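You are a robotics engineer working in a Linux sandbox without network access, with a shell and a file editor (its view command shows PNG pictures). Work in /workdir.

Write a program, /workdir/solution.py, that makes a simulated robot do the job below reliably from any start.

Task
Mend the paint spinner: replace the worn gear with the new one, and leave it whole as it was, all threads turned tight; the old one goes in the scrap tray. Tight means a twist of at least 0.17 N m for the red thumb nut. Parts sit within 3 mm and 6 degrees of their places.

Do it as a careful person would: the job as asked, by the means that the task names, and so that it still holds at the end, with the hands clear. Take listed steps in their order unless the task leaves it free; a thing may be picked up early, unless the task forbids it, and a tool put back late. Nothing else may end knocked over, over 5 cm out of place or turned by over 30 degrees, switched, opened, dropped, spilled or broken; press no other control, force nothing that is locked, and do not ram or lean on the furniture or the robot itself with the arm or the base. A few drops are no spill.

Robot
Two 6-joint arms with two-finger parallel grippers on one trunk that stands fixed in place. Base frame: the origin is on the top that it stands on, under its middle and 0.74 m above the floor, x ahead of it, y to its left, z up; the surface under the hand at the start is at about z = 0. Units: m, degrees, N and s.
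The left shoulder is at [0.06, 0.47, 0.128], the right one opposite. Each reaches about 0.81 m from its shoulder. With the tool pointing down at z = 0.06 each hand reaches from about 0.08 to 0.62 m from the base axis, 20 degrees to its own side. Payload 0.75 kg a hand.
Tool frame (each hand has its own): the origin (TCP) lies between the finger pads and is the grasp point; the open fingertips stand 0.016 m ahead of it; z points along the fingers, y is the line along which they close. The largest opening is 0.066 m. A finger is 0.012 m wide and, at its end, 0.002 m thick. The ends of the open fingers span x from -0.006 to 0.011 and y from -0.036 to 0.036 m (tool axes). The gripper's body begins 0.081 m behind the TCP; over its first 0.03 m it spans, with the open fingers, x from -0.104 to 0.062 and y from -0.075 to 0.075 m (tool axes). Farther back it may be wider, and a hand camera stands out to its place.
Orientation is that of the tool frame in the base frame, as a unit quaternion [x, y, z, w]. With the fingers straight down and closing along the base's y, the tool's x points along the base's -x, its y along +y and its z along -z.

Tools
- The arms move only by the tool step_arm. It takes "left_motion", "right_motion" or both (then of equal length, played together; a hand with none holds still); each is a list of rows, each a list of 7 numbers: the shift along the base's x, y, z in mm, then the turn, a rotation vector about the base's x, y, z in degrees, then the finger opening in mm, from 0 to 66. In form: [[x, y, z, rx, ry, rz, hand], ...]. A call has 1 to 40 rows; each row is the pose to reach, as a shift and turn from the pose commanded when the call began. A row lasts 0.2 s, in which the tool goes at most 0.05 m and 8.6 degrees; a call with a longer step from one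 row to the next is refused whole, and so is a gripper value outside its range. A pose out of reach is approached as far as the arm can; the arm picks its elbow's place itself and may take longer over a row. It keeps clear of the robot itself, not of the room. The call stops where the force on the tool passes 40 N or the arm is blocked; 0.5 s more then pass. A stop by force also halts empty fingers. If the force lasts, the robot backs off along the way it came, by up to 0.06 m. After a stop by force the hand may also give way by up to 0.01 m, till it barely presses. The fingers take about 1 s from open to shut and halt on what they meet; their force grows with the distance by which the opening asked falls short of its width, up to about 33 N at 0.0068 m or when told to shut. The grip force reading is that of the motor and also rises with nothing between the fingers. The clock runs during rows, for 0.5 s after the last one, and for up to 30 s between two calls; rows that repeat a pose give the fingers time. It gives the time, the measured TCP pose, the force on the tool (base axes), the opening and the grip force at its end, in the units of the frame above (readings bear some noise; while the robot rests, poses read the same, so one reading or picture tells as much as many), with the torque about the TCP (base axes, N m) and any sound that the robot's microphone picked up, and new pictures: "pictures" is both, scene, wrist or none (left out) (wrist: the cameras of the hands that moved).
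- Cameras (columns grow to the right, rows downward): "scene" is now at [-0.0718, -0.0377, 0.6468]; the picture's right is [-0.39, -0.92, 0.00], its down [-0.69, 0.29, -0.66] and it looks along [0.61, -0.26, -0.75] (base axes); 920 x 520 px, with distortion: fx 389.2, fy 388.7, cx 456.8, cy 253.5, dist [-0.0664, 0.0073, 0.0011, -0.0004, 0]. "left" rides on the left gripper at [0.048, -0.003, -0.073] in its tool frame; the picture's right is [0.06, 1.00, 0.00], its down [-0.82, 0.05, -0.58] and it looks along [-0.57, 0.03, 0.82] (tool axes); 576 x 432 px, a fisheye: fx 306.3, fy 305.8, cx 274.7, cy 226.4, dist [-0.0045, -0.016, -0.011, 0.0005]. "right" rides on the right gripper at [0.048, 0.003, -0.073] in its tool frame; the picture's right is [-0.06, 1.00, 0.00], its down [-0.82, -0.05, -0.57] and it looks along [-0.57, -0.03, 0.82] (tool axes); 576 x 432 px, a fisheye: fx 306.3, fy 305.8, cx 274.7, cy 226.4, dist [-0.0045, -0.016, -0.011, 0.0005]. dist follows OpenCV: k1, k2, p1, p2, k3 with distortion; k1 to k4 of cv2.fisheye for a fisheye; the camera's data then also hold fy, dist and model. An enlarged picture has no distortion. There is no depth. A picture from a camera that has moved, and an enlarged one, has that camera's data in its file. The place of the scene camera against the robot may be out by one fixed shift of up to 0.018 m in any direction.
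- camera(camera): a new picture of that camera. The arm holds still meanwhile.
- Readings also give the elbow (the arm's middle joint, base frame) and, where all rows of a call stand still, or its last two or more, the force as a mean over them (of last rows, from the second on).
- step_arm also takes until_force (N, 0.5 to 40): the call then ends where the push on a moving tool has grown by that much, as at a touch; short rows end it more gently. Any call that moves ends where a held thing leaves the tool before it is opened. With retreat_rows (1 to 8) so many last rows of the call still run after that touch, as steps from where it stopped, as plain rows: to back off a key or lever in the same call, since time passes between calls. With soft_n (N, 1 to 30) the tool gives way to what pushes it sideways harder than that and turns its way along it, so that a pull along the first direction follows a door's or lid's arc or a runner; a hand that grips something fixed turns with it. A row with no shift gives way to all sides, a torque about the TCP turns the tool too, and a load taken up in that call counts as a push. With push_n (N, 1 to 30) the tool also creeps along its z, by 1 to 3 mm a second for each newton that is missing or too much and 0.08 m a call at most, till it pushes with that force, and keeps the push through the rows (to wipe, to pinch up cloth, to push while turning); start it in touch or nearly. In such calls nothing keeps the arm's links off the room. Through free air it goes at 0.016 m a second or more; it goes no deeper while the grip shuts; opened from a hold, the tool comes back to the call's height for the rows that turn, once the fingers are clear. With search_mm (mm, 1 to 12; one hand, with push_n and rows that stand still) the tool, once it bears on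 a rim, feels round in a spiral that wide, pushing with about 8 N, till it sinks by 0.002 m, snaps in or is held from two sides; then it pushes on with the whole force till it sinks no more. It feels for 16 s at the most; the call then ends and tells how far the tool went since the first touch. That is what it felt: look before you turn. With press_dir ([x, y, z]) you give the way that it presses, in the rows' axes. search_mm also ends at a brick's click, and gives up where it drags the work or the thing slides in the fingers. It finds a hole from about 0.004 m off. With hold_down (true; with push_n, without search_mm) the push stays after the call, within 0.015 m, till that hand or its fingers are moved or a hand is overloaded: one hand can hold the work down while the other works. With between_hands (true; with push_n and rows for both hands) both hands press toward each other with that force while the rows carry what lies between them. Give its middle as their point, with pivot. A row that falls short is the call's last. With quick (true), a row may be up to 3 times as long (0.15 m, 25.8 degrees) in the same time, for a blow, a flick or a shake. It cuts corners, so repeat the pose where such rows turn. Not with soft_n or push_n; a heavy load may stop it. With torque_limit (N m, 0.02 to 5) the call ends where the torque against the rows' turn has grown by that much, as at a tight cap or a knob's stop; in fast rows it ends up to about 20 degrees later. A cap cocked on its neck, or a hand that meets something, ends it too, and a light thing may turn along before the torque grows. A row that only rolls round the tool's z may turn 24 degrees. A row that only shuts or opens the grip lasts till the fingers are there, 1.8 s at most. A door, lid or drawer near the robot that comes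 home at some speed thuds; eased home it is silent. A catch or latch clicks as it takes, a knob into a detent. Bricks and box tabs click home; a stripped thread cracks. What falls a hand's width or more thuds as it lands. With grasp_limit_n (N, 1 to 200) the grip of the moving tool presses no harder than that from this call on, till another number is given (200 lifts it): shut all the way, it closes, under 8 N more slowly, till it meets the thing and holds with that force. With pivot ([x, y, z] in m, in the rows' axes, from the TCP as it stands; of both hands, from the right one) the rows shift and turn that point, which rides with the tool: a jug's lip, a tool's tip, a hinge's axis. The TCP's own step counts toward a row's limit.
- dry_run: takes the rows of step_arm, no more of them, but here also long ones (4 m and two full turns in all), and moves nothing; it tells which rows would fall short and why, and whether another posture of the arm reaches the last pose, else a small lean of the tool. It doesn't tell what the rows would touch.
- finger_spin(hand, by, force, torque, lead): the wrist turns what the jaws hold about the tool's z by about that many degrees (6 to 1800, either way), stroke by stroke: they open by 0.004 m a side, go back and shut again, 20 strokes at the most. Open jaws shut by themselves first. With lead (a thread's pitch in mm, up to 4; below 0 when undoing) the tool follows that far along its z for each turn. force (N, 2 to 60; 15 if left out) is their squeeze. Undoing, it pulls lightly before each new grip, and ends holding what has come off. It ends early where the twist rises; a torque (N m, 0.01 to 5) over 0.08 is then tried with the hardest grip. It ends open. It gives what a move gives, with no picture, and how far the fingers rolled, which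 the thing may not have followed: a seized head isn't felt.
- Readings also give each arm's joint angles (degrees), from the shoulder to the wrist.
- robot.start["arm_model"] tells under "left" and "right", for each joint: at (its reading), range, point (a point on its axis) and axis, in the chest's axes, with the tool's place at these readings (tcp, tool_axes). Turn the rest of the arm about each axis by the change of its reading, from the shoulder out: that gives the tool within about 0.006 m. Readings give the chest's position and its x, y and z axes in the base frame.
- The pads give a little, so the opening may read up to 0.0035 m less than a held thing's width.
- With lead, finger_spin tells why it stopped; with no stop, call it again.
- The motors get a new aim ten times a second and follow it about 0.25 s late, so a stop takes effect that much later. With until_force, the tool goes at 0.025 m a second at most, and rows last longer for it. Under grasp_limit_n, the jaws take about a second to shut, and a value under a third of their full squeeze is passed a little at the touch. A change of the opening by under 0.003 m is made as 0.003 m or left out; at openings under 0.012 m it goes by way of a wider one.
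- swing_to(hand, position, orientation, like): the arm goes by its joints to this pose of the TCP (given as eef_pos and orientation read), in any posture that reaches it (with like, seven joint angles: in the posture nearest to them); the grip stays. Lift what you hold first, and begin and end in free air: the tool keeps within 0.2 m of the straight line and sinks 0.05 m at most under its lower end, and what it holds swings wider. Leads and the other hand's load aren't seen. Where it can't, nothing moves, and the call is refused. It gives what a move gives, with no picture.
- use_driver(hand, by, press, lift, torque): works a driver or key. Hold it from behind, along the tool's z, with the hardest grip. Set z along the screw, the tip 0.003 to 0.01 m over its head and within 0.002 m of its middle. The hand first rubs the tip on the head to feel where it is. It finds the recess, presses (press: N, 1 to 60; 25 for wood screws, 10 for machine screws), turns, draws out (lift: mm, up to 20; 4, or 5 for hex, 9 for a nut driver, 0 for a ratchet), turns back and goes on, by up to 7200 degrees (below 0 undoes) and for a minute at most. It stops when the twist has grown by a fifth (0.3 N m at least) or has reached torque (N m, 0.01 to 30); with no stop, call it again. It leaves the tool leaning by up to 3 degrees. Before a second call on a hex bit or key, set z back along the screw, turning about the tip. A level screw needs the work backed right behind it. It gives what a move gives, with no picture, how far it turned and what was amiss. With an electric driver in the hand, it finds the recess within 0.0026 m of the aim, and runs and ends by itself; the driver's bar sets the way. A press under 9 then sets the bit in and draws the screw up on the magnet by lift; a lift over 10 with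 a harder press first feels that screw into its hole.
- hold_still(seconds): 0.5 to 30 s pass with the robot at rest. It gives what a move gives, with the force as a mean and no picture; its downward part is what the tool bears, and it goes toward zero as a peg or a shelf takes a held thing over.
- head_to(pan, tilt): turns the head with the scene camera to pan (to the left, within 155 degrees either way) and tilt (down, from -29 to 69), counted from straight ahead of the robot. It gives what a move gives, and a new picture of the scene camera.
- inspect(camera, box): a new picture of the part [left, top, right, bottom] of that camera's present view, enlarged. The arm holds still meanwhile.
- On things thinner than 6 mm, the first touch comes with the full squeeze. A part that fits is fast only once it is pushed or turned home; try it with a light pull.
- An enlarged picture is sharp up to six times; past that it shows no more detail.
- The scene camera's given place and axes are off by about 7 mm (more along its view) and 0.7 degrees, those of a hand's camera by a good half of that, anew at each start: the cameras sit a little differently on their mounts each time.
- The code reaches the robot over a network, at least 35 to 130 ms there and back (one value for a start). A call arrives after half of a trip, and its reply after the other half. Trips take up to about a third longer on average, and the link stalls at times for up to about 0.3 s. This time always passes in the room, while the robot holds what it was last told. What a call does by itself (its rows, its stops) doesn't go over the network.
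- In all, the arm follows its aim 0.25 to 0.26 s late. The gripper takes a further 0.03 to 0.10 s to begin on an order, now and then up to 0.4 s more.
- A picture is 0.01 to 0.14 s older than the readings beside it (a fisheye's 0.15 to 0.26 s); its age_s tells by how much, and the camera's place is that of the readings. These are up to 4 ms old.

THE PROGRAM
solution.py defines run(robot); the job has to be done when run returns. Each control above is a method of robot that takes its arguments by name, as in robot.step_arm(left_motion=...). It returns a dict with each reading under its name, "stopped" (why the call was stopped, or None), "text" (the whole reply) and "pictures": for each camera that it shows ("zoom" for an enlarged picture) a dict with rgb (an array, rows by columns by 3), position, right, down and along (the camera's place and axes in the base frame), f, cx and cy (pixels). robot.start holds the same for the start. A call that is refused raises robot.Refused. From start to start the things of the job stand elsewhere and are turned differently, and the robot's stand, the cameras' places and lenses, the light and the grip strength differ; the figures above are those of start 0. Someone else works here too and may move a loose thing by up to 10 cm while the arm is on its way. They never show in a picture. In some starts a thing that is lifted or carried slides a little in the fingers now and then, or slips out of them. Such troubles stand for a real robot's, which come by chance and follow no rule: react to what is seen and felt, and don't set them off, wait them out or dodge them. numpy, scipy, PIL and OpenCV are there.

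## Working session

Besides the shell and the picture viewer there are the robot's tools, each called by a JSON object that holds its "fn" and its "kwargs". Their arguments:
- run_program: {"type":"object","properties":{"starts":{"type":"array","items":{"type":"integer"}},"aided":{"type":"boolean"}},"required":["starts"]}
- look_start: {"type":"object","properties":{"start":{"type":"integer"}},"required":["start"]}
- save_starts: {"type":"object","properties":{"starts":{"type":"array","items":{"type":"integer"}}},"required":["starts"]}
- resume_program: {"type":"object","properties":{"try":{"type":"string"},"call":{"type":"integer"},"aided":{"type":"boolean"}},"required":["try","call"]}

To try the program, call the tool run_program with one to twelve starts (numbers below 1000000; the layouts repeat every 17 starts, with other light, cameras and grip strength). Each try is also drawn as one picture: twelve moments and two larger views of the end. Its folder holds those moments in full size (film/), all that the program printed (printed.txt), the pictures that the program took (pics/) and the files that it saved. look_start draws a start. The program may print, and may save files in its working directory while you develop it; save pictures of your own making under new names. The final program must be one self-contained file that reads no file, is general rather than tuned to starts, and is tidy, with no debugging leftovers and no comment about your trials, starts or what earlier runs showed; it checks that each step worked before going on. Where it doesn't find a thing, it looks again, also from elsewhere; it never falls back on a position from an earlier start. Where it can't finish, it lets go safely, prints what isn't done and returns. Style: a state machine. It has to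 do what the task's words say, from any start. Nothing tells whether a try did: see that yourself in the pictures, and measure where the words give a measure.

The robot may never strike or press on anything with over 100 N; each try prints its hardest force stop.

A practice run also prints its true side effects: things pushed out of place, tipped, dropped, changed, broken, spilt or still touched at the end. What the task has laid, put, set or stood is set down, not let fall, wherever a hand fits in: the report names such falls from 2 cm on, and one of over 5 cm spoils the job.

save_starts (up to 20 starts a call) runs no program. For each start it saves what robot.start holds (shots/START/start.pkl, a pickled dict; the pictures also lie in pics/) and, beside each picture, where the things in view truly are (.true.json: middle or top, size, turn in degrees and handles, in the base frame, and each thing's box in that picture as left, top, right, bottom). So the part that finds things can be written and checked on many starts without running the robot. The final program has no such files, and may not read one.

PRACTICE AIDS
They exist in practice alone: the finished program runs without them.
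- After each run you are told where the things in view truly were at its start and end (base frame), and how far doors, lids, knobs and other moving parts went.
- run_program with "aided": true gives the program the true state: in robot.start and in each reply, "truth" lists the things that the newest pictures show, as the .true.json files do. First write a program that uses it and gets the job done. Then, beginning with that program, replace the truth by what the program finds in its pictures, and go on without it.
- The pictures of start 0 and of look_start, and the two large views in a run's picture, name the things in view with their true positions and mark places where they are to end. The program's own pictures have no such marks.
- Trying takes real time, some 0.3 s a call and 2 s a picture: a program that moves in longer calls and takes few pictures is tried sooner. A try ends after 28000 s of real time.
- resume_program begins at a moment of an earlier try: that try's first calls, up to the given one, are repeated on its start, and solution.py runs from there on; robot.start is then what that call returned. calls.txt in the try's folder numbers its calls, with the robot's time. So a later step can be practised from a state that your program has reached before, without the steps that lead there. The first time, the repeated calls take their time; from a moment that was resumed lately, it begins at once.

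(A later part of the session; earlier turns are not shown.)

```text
truly, at the end (base frame, m): paint spinner base middle [0.336, -0.036, 0.049], turned -98.0 degrees; new gear middle [0.331, -0.07, 0.036], turned 114.0 degrees; orange gear bridge middle [0.336, -0.035, 0.053], turned -98.0 degrees; grey platter middle [0.336, -0.036, 0.068], turned -68.0 degrees; red thumb nut middle [0.336, -0.036, 0.085], turned -115.0 degrees; worn gear middle [0.346, -0.384, 0.023], turned -167.0 degrees; spinner scrap top [0.345, -0.384, 0.012], turned -91.0 degrees; scrap tray middle [0.345, -0.384, 0.021], turned -91.0 degrees; brown work board middle [0.331, -0.109, 0.004], turned -91.0 degrees
4.2 -61.  100.3] e [-0.18 -0.09  1.99 -0.12 -0.08  1.26] w 22.5 F [5.1, 5.4, -0.5] q7 153.8 tw 0.50
[533 783s]     grip [324.2 -61.  100.4] e [-0.   0.   0.1  0.  -0.  -0. ] w 44.5 F [5.4, 8.5, -1.7] q7 153.8 tw 0.03
[534 784s]     move [322.5 -63.  139.8] e [-1.68 -2.01  4.56  0.14 -0.18 -0.19] w 44.5 F [-3.3, -5.1, -2.1]
[535 784s]   see platter m 1.00 [323.9 -62.5  58.5] tilt [0.  0.1] yaw -97.5 d [-0.5 -2.6 -0. ] 0.2s
[536 784s]   see red nut m 0.94 [324.4 -61.3  79.1] tilt [-0.2 -0.2] yaw -101.4 d [-0.3 -1.9 -1.6] 0.3s
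The nut has taken a twist of 0.32 N m.
[536 784s] STATE PUT_BACK  real 4213
[538 792s]     move [324.  -61.5 141.6] e [-1.28 -1.21  6.42  0.23 -0.13 -0.24] w 44.5 F [-7.5, -9.6, -3.5]
[539 792s]   see platter m 0.98 [324.4 -62.3  58.3] tilt [ 0.  -0.1] yaw -97.3 d [ 0.5  0.2 -0.2] 0.1s
[540 793s]     move [325.1 -60.4 142.1] e [-0.69 -0.11  6.88  0.57 -0.15 -0.16] w 53.6 F [0.3, 0.1, -0.3]
[541 797s]     settle [326.2 -59.1 107.6] e [-0.23  0.09  5.27  0.16 -0.02 -0.13] w 53.6 F [1.0, 3.0, -0.7]
[542 797s]   see platter m 0.97 [324.3 -62.4  58.5] tilt [-0.  0.] yaw -97.4 d [-0.2 -0.1  0.2] 0.1s
[543 798s]     press [326.  -59.5  89.7] e [ 0.17  0.64  3.75  0.1   0.14 -0.18] w 53.6 F [0.0, -0.7, 1.9]
[544 799s]     press [326.4 -59.   88.1] e [ 0.67  1.28  4.14  0.35 -0.09 -0.02] w 53.6 F [0.3, 0.9, 1.8]
[545 800s]     press [326.4 -58.9  86.8] e [ 0.77  1.54  4.84  0.54 -0.22 -0.02] w 53.6 F [2.1, 1.4, 4.1]
[546 801s]     press [325.4 -60.7  81.4] e [-0.14 -0.11  1.27 -0.05  0.16 -0.17] w 53.6 F [-2.3, -4.2, -0.1]
[548 803s]     grip [325.2 -61.1  81.4] e [-0.2  -0.4   0.02 -0.21  0.15  0.1 ] w 31.3 F [3.0, 2.5, 0.4] q7 -1.4 tw -0.01
[549 805s]     press [333.6 -35.   81.3] e [  8.72 -14.8   -0.13  -1.98   0.74  -1.09] w 31.3 F [-10.3, -24.3, -0.1]
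[550 805s]   see platter m 1.00 [332.5 -37.   58.7] tilt [0.1 0.1] yaw -97.9 d [0.1 0.  0.3] 0.2s
[552 807s]     grip [333.7 -35.   81.3] e [ 0.1  -0.    0.01 -0.1  -0.05  0.  ] w 53.4 F [0.5, 1.8, -1.2] q7 0.8 tw -0.06
[553 809s]     move [333.7 -35.7 138.3] e [ 0.1  -0.7   3.04  0.05 -0.1  -0.04] w 53.4 F [1.4, 1.8, -0.6]
[554 810s]     move [334.5 -34.9 136.6] e [ 0.47 -0.18  1.33  0.09 -0.22 -0.23] w 53.4 F [6.4, 10.9, 2.6]
[555 810s]   see platter m 0.96 [332.8 -37.1  58.6] tilt [-0.   0.2] yaw -97.9 d [ 0.3 -0.1 -0.1] 0.1s
[555 810s] STATE LEAVE  real 4303
[556 815s]     move [ 289.2 -460.2  232.9] e [-0.78 -0.27  2.87 -0.22  0.11 -0.16] w 53.4 F [2.4, -1.3, 1.3]
The spinner is mended.

start 90: the program ran to its end; ended at 700 s after 486 calls; force stops 0; side effects: none; picture: runs/035_start90/film.png
truly, at the start (base frame, m): paint spinner base middle [0.324, -0.063, 0.049], turned -41.0 degrees; new gear middle [0.406, -0.258, 0.019], turned -73.0 degrees; orange gear bridge middle [0.324, -0.063, 0.053], turned -41.0 degrees; grey platter middle [0.324, -0.063, 0.068], turned -41.0 degrees; red thumb nut middle [0.324, -0.063, 0.085], turned -41.0 degrees; spinner scrap top [0.353, -0.366, 0.012], turned -90.0 degrees; scrap tray middle [0.353, -0.366, 0.021], turned -90.0 degrees; brown work board middle [0.331, -0.091, 0.004], turned -90.0 degrees
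truly, at the end (base frame, m): paint spinner base middle [0.324, -0.063, 0.049], turned -42.0 degrees; new gear middle [0.35, -0.085, 0.036], turned 32.0 degrees; orange gear bridge middle [0.324, -0.063, 0.053], turned -42.0 degrees; grey platter middle [0.325, -0.062, 0.068], turned 48.0 degrees; red thumb nut middle [0.324, -0.063, 0.085], turned -95.0 degrees; worn gear middle [0.355, -0.365, 0.023], turned -163.0 degrees; spinner scrap top [0.353, -0.366, 0.012], turned -90.0 degrees; scrap tray middle [0.353, -0.366, 0.021], turned -90.0 degrees; brown work board middle [0.331, -0.091, 0.004], turned -90.0 degrees
.07
[465 673s]     roll [317.  -59.2  99.1] e [-0.1   0.91  1.81  0.33  0.02  0.85] w 23.1 F [2.2, 5.1, 0.3] q7 130.1 tw 0.12
[466 674s]     roll [317.2 -59.3  99.1] e [ 0.1   0.81  1.84  0.35 -0.05  0.72] w 22.9 F [0.4, 0.1, -0.6] q7 142.2 tw 0.15
[467 674s]     roll [317.3 -59.6  99. ] e [ 0.2   0.51  1.77  0.29 -0.05  0.48] w 22.5 F [-0.7, -1.3, -0.2] q7 154.5 tw 0.21
[468 675s]     roll [317.2 -59.8  99. ] e [ 0.1   0.31  1.79  0.1  -0.05  0.88] w 22.3 F [-3.2, -4.6, -0.7] q7 157.1 tw 0.24
[469 676s]     roll [317.2 -59.8  99. ] e [ 0.11  0.3   1.78  0.13 -0.15  0.85] w 22.3 F [5.0, 5.7, 0.0] q7 160.2 tw 0.24
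[470 677s]     grip [316.5 -60.9  99.2] e [-0.6  -0.79  1.92 -0.16  0.21 -0.04] w 34.2 F [0.3, 0.3, -0.8] q7 161.0 tw -0.05
[471 680s]     roll [316.5 -61.   99.9] e [-0.6  -0.89  2.62 -0.07  0.22 -0.54] w 34.2 F [-2.1, -4.1, -2.1] q7 -159.5 tw -0.06
[472 682s]     grip [316.4 -60.7 100. ] e [-0.7  -0.59  2.72 -0.07  0.22 -0.18] w 22.7 F [0.5, 2.5, -0.2] q7 -159.9 tw -0.11
[473 682s]     roll [316.7 -60.5 100. ] e [-0.4  -0.39  2.72  0.05  0.14  0.75] w 22.5 F [0.7, -0.2, -0.2] q7 -157.8 tw 0.13
[474 683s]     roll [316.4 -60.4  99.9] e [-0.7  -0.3   2.65 -0.07  0.1   1.08] w 22.3 F [-0.8, -2.7, 0.2] q7 -146.0 tw 0.32
[475 684s]     roll [316.5 -60.3  99.8] e [-0.6  -0.2   2.65  0.03 -0.01  0.95] w 22.3 F [3.6, 5.3, 0.7] q7 -142.9 tw 0.35
[476 685s]     roll [316.6 -60.2  99.8] e [-0.5  -0.1   2.66 -0.01 -0.02  0.94] w 22.3 F [2.9, 4.6, 0.7] q7 -139.9 tw 0.43
[477 686s]     roll [316.7 -60.2  99.8] e [-0.4  -0.1   2.66  0.07 -0.02  1.16] w 22.5 F [1.5, 1.7, 0.4] q7 -137.1 tw 0.42
[479 687s]     grip [316.5 -60.4 100. ] e [-0.2  -0.2   0.2  -0.12 -0.01 -0.23] w 44.3 F [3.2, 4.3, -1.1] q7 -136.8 tw -0.05
[480 689s]     move [316.8 -60.2 136.8] e [ 0.05  0.04  3.94  0.26 -0.19 -0.25] w 44.3 F [0.1, 1.3, -0.9]
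[481 689s]   see platter m 1.00 [317.  -59.8  56.4] tilt [0.1 0. ] yaw -41.2 d [ 0.  -0.7  0. ] 0.1s
[482 689s]   see red nut m 0.91 [317.4 -60.2  77.3] tilt [-0.1  0.1] yaw -51.2 d [-0.1 -0.4 -1.7] 0.3s
The nut has taken a twist of 0.29 N m.
[482 689s] STATE PUT_BACK  real 3932
[484 696s]     move [317.8 -57.  136.2] e [-0.69  0.67  3.3   0.13  0.39  0.22] w 44.3 F [-0.3, -0.4, 0.5]
[485 696s]   see platter m 0.92 [316.9 -59.4  56.5] tilt [0.1 0.1] yaw -41.1 d [-0.1  0.4  0.1] 0.1s
[485 696s] STATE LEAVE  real 3949
[486 700s]     move [ 290.7 -459.2  232.8] e [ 0.48  0.71  2.75  0.27  0.11 -0.12] w 44.3 F [3.6, 0.5, 1.3]
The spinner is mended.

start 91: the program ran to its end; ended at 750 s after 490 calls; force stops 0; side effects: none; picture: runs/035_start91/film.png
truly, at the start (base frame, m): paint spinner base middle [0.277, -0.009, 0.049], turned -58.0 degrees; new gear middle [0.416, -0.181, 0.019], turned -28.0 degrees; grey platter middle [0.277, -0.009, 0.068], turned -58.0 degrees; red thumb nut middle [0.277, -0.009, 0.085], turned -58.0 degrees; spinner scrap top [0.36, -0.306, 0.012], turned -88.0 degrees; brown work board middle [0.332, -0.031, 0.004], turned -88.0 degrees; scrap tray middle [0.36, -0.306, 0.021], turned -88.0 degrees; leaflet middle [0.62, -0.07, 0.133], turned -91.0 degrees
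truly, at the end (base frame, m): paint spinner base middle [0.276, -0.009, 0.049], turned -58.0 degrees; new gear middle [0.295, -0.037, 0.036], turned 50.0 degrees; orange gear bridge middle [0.276, -0.009, 0.053], turned -58.0 degrees; grey platter middle [0.276, -0.009, 0.068], turned 2.0 degrees; red thumb nut middle [0.276, -0.009, 0.085], turned -60.0 degrees; worn gear middle [0.36, -0.305, 0.023], turned -154.0 degrees; spinner scrap top [0.36, -0.306, 0.012], turned -88.0 degrees; scrap tray middle [0.36, -0.306, 0.021], turned -88.0 degrees; brown work board middle [0.332, -0.031, 0.004], turned -88.0 degrees
tw 0.11
[469 721s]     roll [280.4 -10.1  96.9] e [-1.2   0.   -1.1   0.01  0.07  0.35] w 22.3 F [1.8, 4.4, 0.2] q7 94.4 tw 0.06
[470 722s]     roll [280.5 -10.1  97. ] e [-1.1   0.01 -1.06 -0.04 -0.07  0.39] w 22.3 F [-3.1, -4.6, -0.2] q7 106.4 tw 0.10
[471 723s]     roll [280.6 -10.3  96.9] e [-1.   -0.19 -1.13 -0.07 -0.07 -0.01] w 23.8 F [4.4, 11.1, -0.2] q7 118.8 tw 0.11
[472 724s]     roll [280.6 -10.3  96.8] e [-1.   -0.2  -1.1  -0.05  0.02  0.52] w 23.8 F [1.9, 5.5, 0.3] q7 130.3 tw 0.16
[473 725s]     roll [280.6 -10.3  96.8] e [-1.   -0.2  -1.07 -0.08  0.04  0.55] w 23.8 F [3.2, 5.7, -0.7] q7 142.2 tw 0.20
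[474 726s]     roll [280.5 -10.3  96.8] e [-1.1  -0.2  -1.13 -0.03  0.    0.87] w 23.8 F [2.4, 4.9, -0.5] q7 153.9 tw 0.32
[475 726s]     roll [280.5 -10.3  96.8] e [-1.1  -0.19 -1.12 -0.08 -0.06  0.79] w 23.8 F [3.3, 6.1, 0.6] q7 157.1 tw 0.31
[476 727s]     roll [280.5 -10.3  96.8] e [-1.1  -0.19 -1.11 -0.06 -0.06  1.19] w 23.8 F [1.8, 1.8, -1.0] q7 159.6 tw 0.38
[477 728s]     grip [280.6 -10.4  97. ] e [-1.   -0.29 -0.91 -0.05 -0.05  0.38] w 33.8 F [0.9, 2.8, -1.2] q7 160.4 tw 0.10
[478 732s]     roll [280.5 -10.7  97.7] e [-1.1  -0.59 -0.21 -0.09 -0.03 -0.82] w 33.8 F [2.3, 5.2, -1.4] q7 -159.0 tw -0.03
[479 733s]     grip [280.2 -10.4  97.6] e [-1.4  -0.3  -0.22 -0.03  0.11 -0.31] w 23.6 F [1.0, 4.2, 0.2] q7 -159.6 tw -0.03
[480 733s]     roll [280.2 -10.4  97.7] e [-1.4  -0.29 -0.2  -0.08 -0.03  0.84] w 23.6 F [3.2, 4.3, 0.5] q7 -157.6 tw 0.37
[481 734s]     roll [280.2 -10.4  97.7] e [-1.4  -0.3  -0.19  0.06  0.01  0.91] w 23.6 F [1.8, 3.1, 0.3] q7 -154.8 tw 0.43
[483 736s]     grip [280.  -10.1  97.5] e [-0.2   0.3  -0.11 -0.14  0.07 -0.22] w 45.6 F [-1.2, -1.2, -0.9] q7 -154.5 tw -0.01
[484 738s]     move [280.2 -10.2 137.3] e [ 0.02  0.19  2.83  0.43 -0.22 -0.08] w 45.6 F [4.1, 9.7, 2.4]
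[485 738s]   see platter m 1.00 [280.5  -9.9  58.2] tilt [-0.   0.1] yaw -58.2 d [ 0.  -0.1  0.1] 0.2s
[486 738s]   see red nut m 0.94 [281.  -10.   78.8] tilt [-0.2 -0.1] yaw -57.0 d [-0.2 -0.1 -0.7] 0.3s
The nut has taken a twist of 0.28 N m.
[486 738s] STATE PUT_BACK  real 3978
[488 745s]     move [280.   -8.6 136.5] e [-1.47 -0.97  1.99 -0.16  0.01 -0.07] w 45.6 F [-0.5, -0.5, -0.4]
[489 745s]   see platter m 1.00 [280.4 -10.3  58. ] tilt [-0.1  0.2] yaw -58.3 d [-0.1 -0.4 -0.1] 0.1s
[489 745s] STATE LEAVE  real 3995
[490 750s]     move [ 288.3 -460.1  231.7] e [-1.89 -0.03  1.65 -0.19  0.17 -0.3 ] w 45.6 F [2.2, -1.8, 0.4]
The spinner is mended.

start 92: the program ran to its end; ended at 883 s after 559 calls; force stops 0; side effects: none; picture: runs/035_start92/film.png
truly, at the start (base frame, m): paint spinner base middle [0.361, 0.034, 0.049], turned -102.0 degrees; new gear middle [0.402, -0.108, 0.019], turned -93.0 degrees; grey platter middle [0.361, 0.034, 0.068], turned -102.0 degrees; red thumb nut middle [0.361, 0.034, 0.085], turned -102.0 degrees; spinner scrap top [0.273, -0.183, 0.012], turned 12.0 degrees; scrap tray middle [0.273, -0.183, 0.021], turned 12.0 degrees; brown work board middle [0.337, -0.05, 0.004], turned -91.0 degrees; leaflet middle [0.631, -0.05, 0.133], turned -90.0 degrees
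truly, at the end (base frame, m): paint spinner base middle [0.365, 0.031, 0.049], turned -104.0 degrees; new gear middle [0.356, -0.003, 0.036], turned -64.0 degrees; orange gear bridge middle [0.365, 0.03, 0.053], turned -104.0 degrees; grey platter middle [0.365, 0.031, 0.068], turned -104.0 degrees; red thumb nut middle [0.365, 0.031, 0.085], turned 109.0 degrees; worn gear middle [0.272, -0.185, 0.023], turned -130.0 degrees; spinner scrap top [0.273, -0.183, 0.012], turned 12.0 degrees; scrap tray middle [0.273, -0.183, 0.021], turned 12.0 degrees; brown work board middle [0.337, -0.05, 0.004], turned -91.0 degrees
 0.18 -0.23] w 53.3 F [-0.2, 0.6, -1.0]
[536 858s]     settle [266.2  -4.9 102.4] e [ 1.97 -0.35  2.77 -0.05 -0.16 -0.11] w 53.3 F [0.9, -0.5, -0.6]
[537 858s]   see platter m 0.95 [264.2  -5.8  55.6] tilt [-0.   0.1] yaw -102.3 d [-0.  -0.7  0.3] 0.1s
[538 860s]     press [264.5  -6.2  83.9] e [ 0.73 -0.58  0.6   0.18  0.11 -0.09] w 53.3 F [-1.1, -3.0, 1.7]
[539 860s]     press [264.4  -6.7  81.5] e [ 0.67 -0.93 -0.21 -0.03  0.21 -0.1 ] w 53.3 F [-0.9, -2.7, 2.5]
[541 863s]     grip [263.4  -7.   81. ] e [-1.02 -0.38 -0.48 -0.18  0.31 -0.03] w 31.0 F [0.5, 2.0, 1.6] q7 7.9 tw 0.01
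[542 865s]     press [283.6  12.8  80. ] e [-29.27   7.27  -1.49  -0.78   1.47   2.32] w 30.6 F [-16.9, -17.6, 4.1]
[543 865s]   see platter m 0.90 [283.   12.4  55.7] tilt [0.  0.1] yaw -103.4 d [-0.8 -1.5  1.2] 0.1s
[544 867s]     press [307.6  28.4  80. ] e [-28.2    7.16  -1.51  -0.78   1.79   2.18] w 31.0 F [-16.2, -17.3, 2.8]
[545 867s]   see platter m 0.91 [306.9  27.8  55.8] tilt [0.1 0.1] yaw -102.5 d [-0.  -0.2  0.1] 0.2s
[546 868s]     press [331.1  43.   79.8] e [-30.93  10.89  -1.7   -0.56   1.66   2.31] w 31.0 F [-18.3, -19.1, 2.0]
[547 868s]   see platter m 0.90 [330.4  42.3  55.7] tilt [-0.  0.] yaw -102.0 d [-0.1 -0.2  0.1] 0.1s
[548 870s]     press [343.8  47.5  80.3] e [-36.01  14.62  -1.23  -0.19   1.87   3.05] w 31.0 F [-18.7, -16.1, 0.7]
[549 870s]   see platter m 0.91 [343.   46.8  56.2] tilt [0.2 0. ] yaw -101.5 d [-0.1 -0.2  0. ] 0.2s
[550 871s]     press [343.7  47.5  80.2] e [-38.12  17.96  -1.32   0.03   1.73   3.51] w 31.0 F [-1.2, 16.0, 0.9]
[551 871s]   see platter m 0.91 [342.9  46.8  56.1] tilt [ 0.1 -0.1] yaw -101.5 d [-0. -0. -0.] 0.1s
[552 872s]     press [358.8  40.4  80. ] e [-29.98  14.75  -1.49   0.35   1.58   2.39] w 31.0 F [-13.6, -9.0, -4.6]
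[553 872s]   see platter m 0.91 [358.   39.8  55.9] tilt [ 0.1 -0.1] yaw -103.1 d [-0. -0. -0.] 0.2s
[555 874s]     grip [351.   43.4  80.6] e [-7.79  2.97  0.53  0.77  0.18  0.47] w 52.6 F [6.2, 13.0, 1.3] q7 -5.2 tw -0.01
[556 876s]     move [354.5  42.3 134.4] e [-4.3   1.92  2.38  0.18 -0.05  0.34] w 52.9 F [1.7, 4.2, 0.7]
[557 878s]     move [348.3  27.4 132.1] e [-2.86 -0.21  1.8  -0.16  0.03  0.23] w 52.9 F [-4.0, -7.8, -1.4]
[558 878s]   see platter m 0.92 [358.4  39.4  55.4] tilt [-0.   0.1] yaw -103.1 d [ 0.4 -0.4 -0.5] 0.1s
[558 878s] STATE LEAVE  real 4562
[559 883s]     move [ 290.8 -459.6  229.6] e [ 0.63  0.46 -0.37  0.04  0.15  0.1 ] w 52.9 F [-1.0, 1.0, -1.7]
The spinner is mended.

start 93: the program ran to its end; ended at 725 s after 490 calls; force stops 0; side effects: none; picture: runs/035_start93/film.png
truly, at the start (base frame, m): paint spinner base middle [0.308, -0.044, 0.049], turned -92.0 degrees; new gear middle [0.434, -0.018, 0.019], turned 69.0 degrees; grey platter middle [0.308, -0.044, 0.068], turned -92.0 degrees; red thumb nut middle [0.308, -0.044, 0.085], turned -92.0 degrees; spinner scrap top [0.334, -0.288, 0.012], turned -36.0 degrees; brown work board middle [0.349, -0.056, 0.004], turned -89.0 degrees; scrap tray middle [0.334, -0.288, 0.021], turned -36.0 degrees; leaflet middle [0.617, -0.047, 0.133], turned -90.0 degrees
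truly, at the end (base frame, m): paint spinner base middle [0.308, -0.045, 0.049], turned -93.0 degrees; new gear middle [0.307, -0.078, 0.036], turned -164.0 degrees; orange gear bridge middle [0.308, -0.045, 0.053], turned -93.0 degrees; grey platter middle [0.309, -0.045, 0.068], turned -62.0 degrees; red thumb nut middle [0.308, -0.045, 0.085], turned -143.0 degrees; worn gear middle [0.333, -0.288, 0.023], turned -150.0 degrees; spinner scrap top [0.335, -0.288, 0.012], turned -36.0 degrees; scrap tray middle [0.335, -0.288, 0.021], turned -36.0 degrees
.0, -1.8, -0.3] q7 34.7 tw 0.02
[470 700s]     roll [312.5 -45.5  99.2] e [-1.   -0.2  -0.34 -0.13  0.26  0.87] w 23.1 F [5.1, 8.2, 1.7] q7 46.1 tw 0.16
[471 701s]     roll [312.3 -45.3  99.2] e [-1.2   0.   -0.31 -0.11  0.25  0.59] w 23.0 F [3.8, 8.3, 2.8] q7 58.4 tw 0.11
[472 702s]     roll [311.7 -45.3  99.6] e [-1.8  -0.    0.13  0.01  0.35  0.76] w 22.5 F [-1.6, -2.8, 0.1] q7 70.2 tw 0.15
[473 702s]     roll [311.9 -45.1  99.6] e [-1.6   0.2   0.16  0.01  0.35  0.56] w 22.5 F [-1.5, -2.4, 0.0] q7 82.4 tw 0.16
[474 703s]     roll [312.1 -44.8  99.5] e [-1.4   0.5   0.1   0.11  0.33  0.8 ] w 22.5 F [2.9, 4.6, -0.4] q7 94.1 tw 0.13
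[475 704s]     roll [312.2 -44.6  99.1] e [-1.3   0.7  -0.26  0.15  0.2   0.74] w 22.5 F [2.0, 2.8, 0.3] q7 106.3 tw 0.18
[476 705s]     roll [312.5 -44.6  99.2] e [-1.    0.7  -0.22  0.21  0.17  0.8 ] w 22.4 F [1.1, 1.9, -0.1] q7 118.2 tw 0.27
[477 706s]     roll [312.6 -44.7  99.2] e [-0.9   0.6  -0.21  0.24  0.19  0.87] w 22.4 F [0.5, 1.8, -0.5] q7 121.1 tw 0.30
[478 706s]     roll [312.7 -44.8  99.2] e [-0.81  0.5  -0.19  0.14  0.02  0.98] w 22.3 F [0.8, 0.9, 0.5] q7 124.1 tw 0.27
[479 707s]     roll [312.7 -44.9  99.2] e [-0.8   0.4  -0.19  0.07  0.1   0.99] w 22.3 F [1.6, 1.5, 0.2] q7 127.0 tw 0.33
[480 708s]     roll [313.  -44.9  99.4] e [-0.5   0.4   0.01  0.1   0.12  0.87] w 22.3 F [0.5, 1.1, 0.4] q7 130.1 tw 0.37
[481 709s]     roll [313.  -44.9  99.4] e [-0.5   0.4   0.02  0.05  0.05  1.01] w 22.3 F [1.0, 1.5, 0.1] q7 133.0 tw 0.37
[482 710s]     roll [313.  -45.   99.4] e [-0.51  0.31  0.03  0.01 -0.01  0.98] w 22.3 F [1.4, 0.7, 0.7] q7 136.1 tw 0.44
[484 712s]     grip [313.  -45.   99.4] e [ 0.   -0.   -0.    0.    0.   -0.23] w 44.2 F [1.2, 1.0, 0.7] q7 136.3 tw -0.04
[485 714s]     move [313.1 -44.9 137.3] e [ 0.12  0.09  1.93  0.07  0.08 -0.21] w 44.2 F [1.1, 0.8, -0.4]
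[486 714s]   see platter m 1.00 [313.6 -46.   59. ] tilt [0.1 0.1] yaw -92.5 d [-0.3 -0.7  0.2] 0.1s
[487 714s]   see red nut m 0.88 [313.4 -45.4  79.3] tilt [ 0.2 -0.1] yaw -99.7 d [ 0.  -0.3 -1.9] 0.3s
The nut has taken a twist of 0.26 N m.
[487 714s] STATE PUT_BACK  real 3977
[488 720s]     move [315.2 -44.  135.6] e [ 0.2  -0.19  0.29 -0.1   0.31 -0.28] w 44.2 F [2.9, 5.7, 1.1]
[489 720s]   see platter m 0.99 [313.5 -45.9  58.9] tilt [0.1 0.1] yaw -92.5 d [-0.1  0.2 -0. ] 0.1s
[489 720s] STATE LEAVE  real 3992
[490 725s]     move [ 289.6 -459.5  231.9] e [-0.4   0.41  1.94  0.13  0.11 -0.12] w 44.2 F [1.1, 0.1, 0.3]
The spinner is mended.

start 94: the program ran to its end; ended at 829 s after 543 calls; force stops 0; side effects: none; picture: runs/035_start94/film.png
truly, at the start (base frame, m): paint spinner base middle [0.377, 0.034, 0.049], turned -76.0 degrees; new gear middle [0.352, -0.132, 0.019], turned 94.0 degrees; grey platter middle [0.377, 0.034, 0.068], turned -76.0 degrees; red thumb nut middle [0.377, 0.034, 0.085], turned -76.0 degrees; spinner scrap top [0.249, -0.232, 0.012], turned -21.0 degrees; brown work board middle [0.328, -0.039, 0.004], turned -94.0 degrees; scrap tray middle [0.249, -0.232, 0.021], turned -21.0 degrees; leaflet middle [0.617, -0.047, 0.133], turned -90.0 degrees
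truly, at the end (base frame, m): paint spinner base middle [0.372, 0.035, 0.049], turned -85.0 degrees; new gear middle [0.375, 0.001, 0.036], turned -172.0 degrees; orange gear bridge middle [0.372, 0.035, 0.053], turned -85.0 degrees; grey platter middle [0.373, 0.035, 0.068], turned -55.0 degrees; red thumb nut middle [0.372, 0.035, 0.085], turned -95.0 degrees; worn gear middle [0.247, -0.233, 0.023], turned -132.0 degrees; spinner scrap top [0.249, -0.232, 0.012], turned -21.0 degrees; scrap tray middle [0.249, -0.232, 0.021], turned -21.0 degrees; brown work board middle [0.328, -0.039, 0.004], turned -94.0 degrees
ken a twist of 0.27 N m.
[518 793s] STATE PUT_BACK  real 4260
[520 800s]     move [295.6 -27.5 139.8] e [ 0.35 -1.12  4.27  0.36 -0.1  -0.19] w 44.6 F [-0.2, -0.7, -1.4]
[521 800s]   see platter m 0.82 [294.  -28.6  59.3] tilt [-0.1  0. ] yaw -85.6 d [0.1 0.2 0.1] 0.1s
[522 802s]     move [286.2 -40.6 138.7] e [ 0.83  1.02  5.35  0.49 -0.38  0.19] w 53.5 F [3.7, 7.1, 1.6]
[523 806s]     settle [293.7 -28.6 107.3] e [-0.15 -0.14  3.82  0.06 -0.24  0.23] w 53.5 F [3.6, 5.7, -0.1]
[524 806s]   see platter m 0.94 [293.7 -28.2  59. ] tilt [-0.  0.] yaw -85.5 d [-0.3  0.4 -0.2] 0.1s
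[525 807s]     press [291.6 -29.1  89.8] e [-1.71  0.33  3.02  0.25  0.3   0.07] w 53.5 F [-2.1, -2.2, 1.3]
[526 808s]     press [291.9 -28.4  87.7] e [-1.33  1.19  2.92  0.3   0.23  0.07] w 53.5 F [-1.6, -0.9, 2.7]
[527 809s]     press [292.7 -29.3  85.4] e [-0.46  0.45  2.56  0.2  -0.07  0.18] w 53.5 F [0.1, -1.9, 2.5]
[529 811s]     grip [292.7 -29.8  85.2] e [ 0.01 -0.5  -0.2  -0.16  0.04 -0.01] w 31.3 F [3.9, 5.6, 0.1] q7 6.5 tw -0.01
[530 813s]     press [315.7 -10.   84.8] e [-20.93   3.25  -0.61  -1.19   1.62   1.47] w 31.3 F [-16.8, -18.3, 2.8]
[531 813s]   see platter m 0.92 [315.6  -9.7  59.2] tilt [0.1 0.2] yaw -85.0 d [-0.3 -0.8  0.6] 0.1s
[532 815s]     press [343.3   7.4  84.3] e [-17.48   2.85  -1.13  -0.97   1.53   1.46] w 31.3 F [-16.4, -18.0, 2.0]
[533 815s]   see platter m 0.91 [343.1   7.6  58.8] tilt [0.1 0.1] yaw -85.3 d [-0.2 -0.3  0.1] 0.1s
[534 817s]     press [366.5  25.9  84.5] e [-21.71   4.31  -0.86  -1.23   1.63   1.75] w 31.3 F [-17.9, -19.6, -0.1]
[535 817s]   see platter m 0.90 [366.   25.6  59.2] tilt [0.2 0.2] yaw -84.9 d [-0.2 -0.3  0.1] 0.2s
[536 818s]     press [378.5  32.4  84.1] e [-23.49   8.2   -1.27  -0.6    1.48   2.29] w 31.3 F [-17.2, -16.4, -0.3]
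[537 818s]   see platter m 0.89 [378.   32.2  58.8] tilt [0.1 0.1] yaw -85.0 d [-0.1 -0.2  0.1] 0.2s
[539 820s]     grip [377.6  31.5  84.2] e [-0.89 -0.9   0.08 -0.28  0.25 -0.05] w 53.2 F [1.3, 1.3, -2.1] q7 -0.9 tw -0.01
[540 822s]     move [377.6  32.5 142.3] e [-0.88  0.13  6.72  0.48  0.   -0.08] w 53.2 F [3.4, 5.7, 2.5]
[541 824s]     move [370.7  18.7 137.4] e [ 0.72 -0.7   3.84  0.11 -0.13 -0.06] w 53.2 F [1.1, 1.1, 0.3]
[542 824s]   see platter m 0.90 [378.1  32.   59. ] tilt [-0.  0.] yaw -85.0 d [ 0.1 -0.2  0.2] 0.1s
[542 824s] STATE LEAVE  real 4424
[543 829s]     move [ 289.5 -460.4  232.7] e [-0.54 -0.34  2.71  0.27 -0.02 -0.18] w 53.2 F [-2.3, -0.3, -2.1]
The spinner is mended.
```

```bash
cd /workdir && for s in 83 84 85 86 87 88 89 90 91 92 93 94; do echo "== $s: $(grep -E '^[A-Z]|!!' runs/035_start$s/printed.txt | cut -c1-150 | tr '\n' '|')"; done
```

```text
== 83: The nut has taken a twist of 0.29 N m.|The spinner is mended.|
== 84: The nut has taken a twist of 0.26 N m.|The spinner is mended.|
== 85: [151 238s] !! step_arm stopped in row 12 (right hand): the held thing left the tool; the commanded pose is now the measured one [] {}|PICK: stopped in row 12 (right hand): the held thing left the tool; the commanded pose is now the measured one|PICK: the black gear is not where it should be|The nut has taken a twist of 0.25 N m.|The spinner is mended.|
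== 86: The nut has taken a twist of 0.26 N m.|The spinner is mended.|
== 87: The nut has taken a twist of 0.30 N m.|The spinner is mended.|
== 88: The nut has taken a twist of 0.28 N m.|The spinner is mended.|
== 89: PICK: the black gear is not where it should be|The nut has taken a twist of 0.32 N m.|The spinner is mended.|
== 90: The nut has taken a twist of 0.29 N m.|The spinner is mended.|
== 91: FIT: the red nut missed its pin|The nut has taken a twist of 0.28 N m.|The spinner is mended.|
== 92: UNSCREW: the fingers have not got the red nut|The nut has taken a twist of 0.29 N m.|The spinner is mended.|
== 93: The nut has taken a twist of 0.26 N m.|The spinner is mended.|
== 94: PICK: the bridge is not where it should be|The nut has taken a twist of 0.27 N m.|The spinner is mended.|
```

View /workdir/runs/035_start92/film.png

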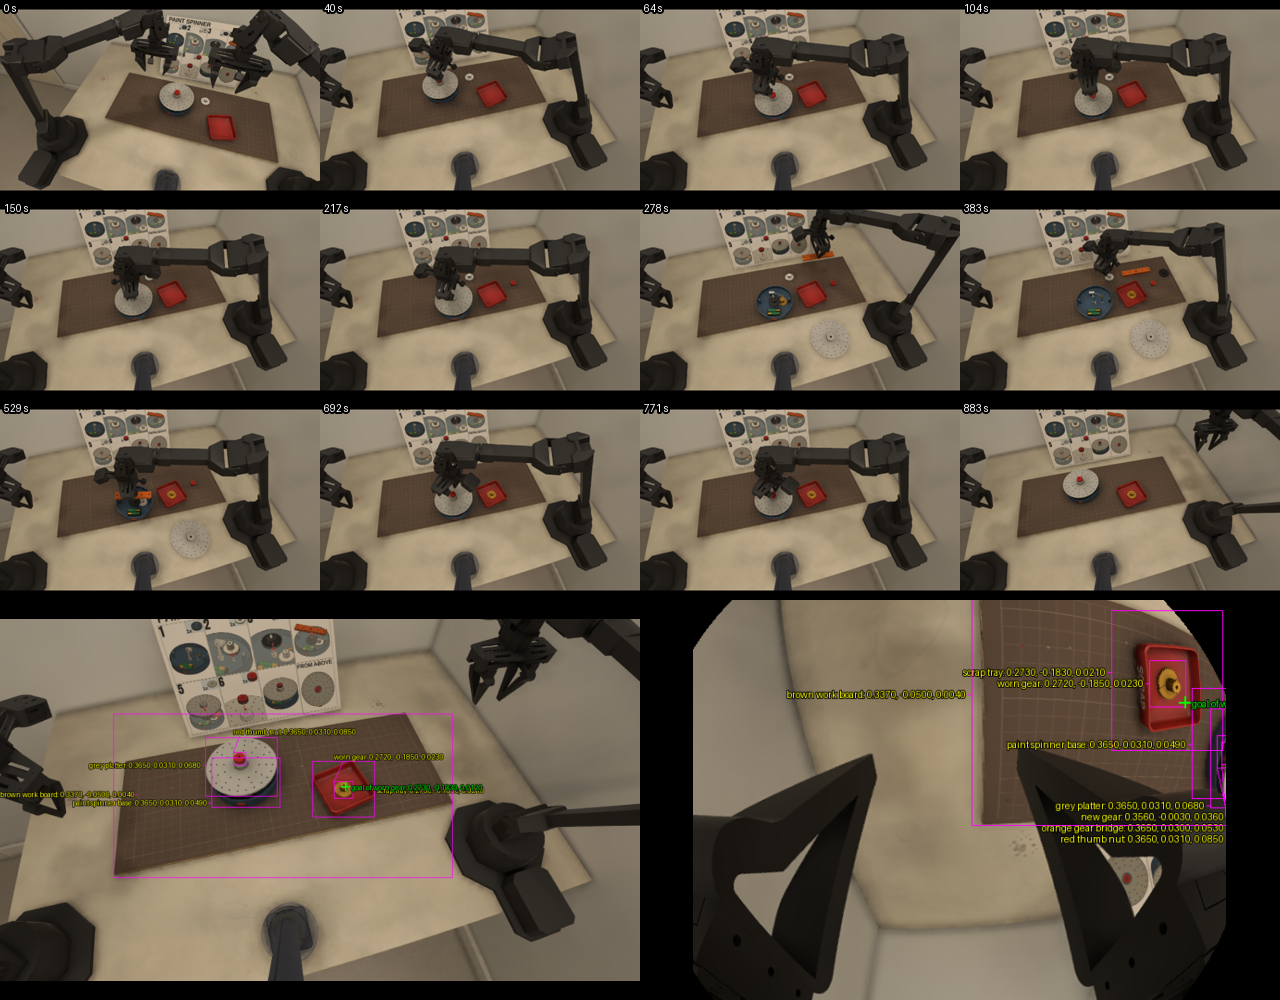

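```bash
cd /workdir && for s in 85 89 94; do echo "== $s"; grep -B7 -A14 -m1 -E '^PICK' runs/035_start$s/printed.txt | cut -c1-170; done
```

```text
== 85
[145 229s]     settle [301.9 -73.5  67.4] e [ 0.67 -1.09 -0.9  -0.34  0.17  0.01] w 40.3 F [-0.2, -2.4, -1.8]
[146 229s]   see black gear m 0.72 [300.1 -77.   31.5] tilt [-0.   0.2] yaw -94.6 d [ 0.2 -0.3  0.2] 0.3s
[147 231s]     press [301.8 -73.2  55.3] e [ 1.55  0.85  0.32  0.29 -0.15 -0.07] w 40.3 F [0.7, -2.1, 1.7]
[148 232s]     press [301.9 -72.7  54.6] e [ 1.86  1.44  0.97  0.51 -0.32 -0.07] w 40.3 F [-1.5, -2.5, 2.0]
[150 234s]     grip [300.6 -72.3  54.4] e [-1.4   0.4  -0.22 -0.23  0.26  0.08] w 18.9 F [-1.8, -1.3, 0.1] q7 -26.5 tw -0.08
[151 238s] !! step_arm stopped in row 12 (right hand): the held thing left the tool; the commanded pose is now the measured one [] {}
[151 238s]     move [301.4 -70.7 111.8] e [0. 0. 0. 0. 0. 0.] w 0.0 F [1.3, 3.1, 1.1]
PICK: stopped in row 12 (right hand): the held thing left the tool; the commanded pose is now the measured one
[151 238s] STATE RECOVER black gear real 1105
[153 240s]     grip [302.  -70.1 116.1] e [ 0.6   0.6   4.23  0.63 -0.36  0.  ] w 22.1 F [-1.1, -0.6, -4.3] q7 -26.5 tw -0.02
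[154 242s]     move [302.9 -68.4 145.5] e [ 1.52  2.29 11.46  1.48 -0.99 -0.03] w 22.1 F [0.2, 1.4, -0.8]
[155 243s] STATE RETRIEVE black gear real 1116
[156 244s]     move [300.3 -74.3 139.8] e [ 0.12  0.19  5.78  0.68 -0.47  0.12] w 22.1 F [0.5, 0.4, 1.8]
[157 244s]   see black gear m 0.74 [300.4 -76.9  31.4] tilt [-0.1  0.1] yaw -93.6 d [0.3 0.1 0.3] 0.3s
[157 244s] STATE PICK black gear real 1123
[158 246s]     move [300.7 -74.5 134.5] e [ 0.48 -0.28  0.46  0.12 -0.21  0.08] w 22.1 F [0.8, 0.7, 1.3]
[159 246s]   see black gear m 0.74 [300.  -76.7  31. ] tilt [-0.2  0.1] yaw -93.7 d [-0.4  0.2 -0.3] 0.3s
[160 248s]     move [300.6 -74.3 134.5] e [ 0.82 -0.26  0.46  0.09 -0.19 -0.32] w 41.0 F [-0.6, -1.3, -0.9]
[161 252s]     settle [302.4 -71.7  67.3] e [ 1.21  0.69 -0.79  0.06 -0.05 -0.06] w 41.0 F [0.8, -0.1, -0.6]
[162 252s]   see black gear m 0.72 [300.4 -76.8  31.5] tilt [-0.2  0.1] yaw -93.7 d [ 0.4 -0.1  0.5] 0.3s
[163 255s]     settle [301.  -73.5  68. ] e [-0.6  -0.97 -0.48 -0.22  0.13 -0.05] w 41.0 F [-1.6, -3.6, -2.1]
[164 255s]   see black gear m 0.72 [299.8 -77.6  31.5] tilt [0.1 0.3] yaw -93.7 d [-0.6 -0.8  0. ] 0.3s
== 89
[254 379s]     move [319.3 -49.8 135.3] e [-1.58  2.14  0.13 -0.06 -0.1   0.33] w 36.2 F [-0.9, -0.5, -0.8]
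[255 379s]   see spinner m 0.75 [320.8 -54.1   8.1] tilt [ 0.1 -0.1] yaw -89.6 d [0.  0.  0.4] 0.1s
[256 382s]     move [ 314.5 -247.3  135.4] e [ 2.79  0.65  0.15  0.11 -0.17 -0.13] w 36.2 F [4.0, 3.7, -0.3]
[257 382s]   see black gear m 0.87 [ 310.1 -250.     8. ] tilt [0.2 0.1] yaw -90.1 d [0.5 0.4 0.1] 0.3s
[258 384s]     move [ 314.4 -246.8  135.4] e [ 1.9   1.18  0.14  0.22 -0.16 -0.13] w 40.0 F [2.0, 2.0, 0.1]
[259 388s]     settle [ 314.3 -245.5   45.5] e [-0.67  0.17  0.46  0.05  0.04 -0.06] w 40.0 F [-1.5, -0.5, -0.5]
[260 388s]   see black gear m 0.12 [ 307.  -244.7   20.6] tilt [ 0.3 -1.3] yaw -89.1 d [-3.1  5.2 12.6] 1.3s
PICK: the black gear is not where it should be
[260 388s] STATE RECOVER black gear real 1678
[262 391s]     grip [ 314.  -245.7   45.8] e [-0.3  -0.2   0.31 -0.04  0.11  0.  ] w 62.1 F [-2.8, -2.2, -2.1] q7 -0.1 tw 0.03
[263 393s]     move [ 312.7 -246.8  134.4] e [-1.6  -1.31 -0.82 -0.21  0.15  0.04] w 62.1 F [-2.6, -2.3, -2.7]
[264 394s] STATE RETRIEVE black gear real 1697
[265 395s]     move [ 311.  -248.9  134.5] e [-1.49 -0.94 -0.72 -0.25  0.16 -0.02] w 62.1 F [-1.9, -1.1, -2.3]
[266 395s]   see black gear m 0.13 [ 326.  -228.5   33. ] tilt [0.7 1.3] yaw -91.8 d [15.9 21.4 25. ] 2.2s
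[267 400s]     move [320.4 -52.8 134.4] e [-0.57 -0.89 -0.86 -0.13  0.13  0.13] w 62.1 F [-0.3, -0.4, -1.9]
[268 400s]   see black gear m 0.24 [292.2 -56.5  40.9] tilt [-0.1 12.7] yaw -84.7 d [-28.6  -2.3   8.5] 4.6s
[269 410s]     move [ 291.1 -460.4  230.7] e [ 1.12 -0.46  0.66 -0.11 -0.01  0.07] w 62.1 F [2.1, 0.2, 2.4]
[271 414s]     move [ 408.  -221.4  135.8] e [ 0.86 -0.34  0.54  0.02  0.1   0.24] w 62.1 F [4.0, 2.4, 0.2]
[272 414s]   see black gear m 0.85 [ 404.6 -222.1    8.1] tilt [0.3 0.1] yaw -89.4 d [-0.4  0.4 -0.1] 0.3s
[272 414s] STATE PICK black gear real 1782
[273 418s]     move [317.7 -51.4 135.4] e [-3.24  0.5   0.22  0.03 -0.05  0.13] w 62.1 F [0.1, -0.1, 0.6]
[274 418s]   see spinner m 0.73 [321.2 -54.2   7.7] tilt [-0.1 -0.1] yaw -89.6 d [ 0.4 -0.  -0.4] 0.2s
== 94
[272 420s]     move [289.  -17.2 138.6] e [-0.09  1.08  3.    0.28 -0.21  0.09] w 40.8 F [-1.0, -2.2, -0.5]
[273 420s]   see spinner m 0.70 [289.7 -20.6   8.6] tilt [-0.2 -0.1] yaw -76.4 d [ 0.  -0.2 -0.1] 0.2s
[274 423s]     move [ 406.2 -258.6  138.1] e [-2.4  -1.1   2.53 -0.05 -0.07 -0.04] w 40.8 F [-3.0, -2.4, -1.6]
[275 423s]   see bridge m 0.67 [ 409.1 -262.4   12.6] tilt [-0.4  1.4] yaw -89.9 d [ 0.1 -1.   3. ] 4.8s
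[276 430s]     move [ 406.9 -257.5  136.4] e [-1.29 -0.55  0.89 -0.1   0.29  0.05] w 49.7 F [-1.6, -0.8, -0.6]
[277 434s]     settle [ 410.3 -258.    44.7] e [-1.39 -0.17  0.14  0.04  0.05 -0.12] w 49.7 F [-3.2, -1.3, -0.7]
[278 434s]   see bridge m 0.35 [ 404.2 -257.5   10.5] tilt [-0.1 -0.6] yaw -89.9 d [-4.8  4.9 -2.1] 0.8s
PICK: the bridge is not where it should be
[278 434s] STATE RECOVER bridge real 1993
[280 436s]     grip [ 410.6 -257.8   44.9] e [ 0.3  0.2  0.2 -0.  -0.  -0. ] w 65.6 F [-2.7, -1.1, -0.8] q7 -57.3 tw -0.02
[281 438s]     move [ 409.8 -257.7  137.3] e [-0.54  0.34  1.75  0.19 -0.06 -0.01] w 65.6 F [-1.5, -0.5, -0.7]
[282 439s] STATE RETRIEVE bridge real 2014
[283 441s]     move [ 408.5 -256.8  134.9] e [ 0.31  0.16 -0.59 -0.16  0.04 -0.1 ] w 65.6 F [0.2, 0.2, -1.0]
[284 441s]   see bridge m 0.44 [ 406.7 -234.1   23.7] tilt [-16.7   0.1] yaw -89.9 d [-2.3 28.4 11.1] 6.5s
[284 441s] STATE PICK bridge real 2029
[285 450s]     move [284.9 -18.  135.8] e [-3.92  0.28  0.19  0.09 -0.02  0.27] w 65.6 F [1.8, 4.1, 0.1]
[286 450s]   see spinner m 0.71 [290.1 -20.1   8.5] tilt [-0.3 -0.1] yaw -76.4 d [ 0.4  0.5 -0.1] 0.2s
[287 453s]     move [ 372.1 -233.8  132.7] e [-1.82 -2.47  1.24  0.17  0.07  0.05] w 65.6 F [-1.7, -2.0, -1.5]
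[288 453s]   see bridge m 0.63 [ 402.8 -193.    15.6] tilt [-10.3   3.9] yaw -91.2 d [-3.9 41.  -8.1] 6.6s
[289 462s]     move [ 378.6 -184.1  133.6] e [-2.57 -1.7  -0.05 -0.05  0.11  0.03] w 49.7 F [-1.8, -3.0, -1.1]
[290 466s]     settle [ 402.1 -186.2   47.9] e [ 0.17  1.37  0.78  0.28 -0.3   0.08] w 49.7 F [0.0, -0.3, 0.8]
[291 466s]   see bridge m 0.69 [ 404.6 -189.9    9.1] tilt [-7.3  0.5] yaw -90.0 d [ 1.8  3.2 -6.5] 0.7s
```

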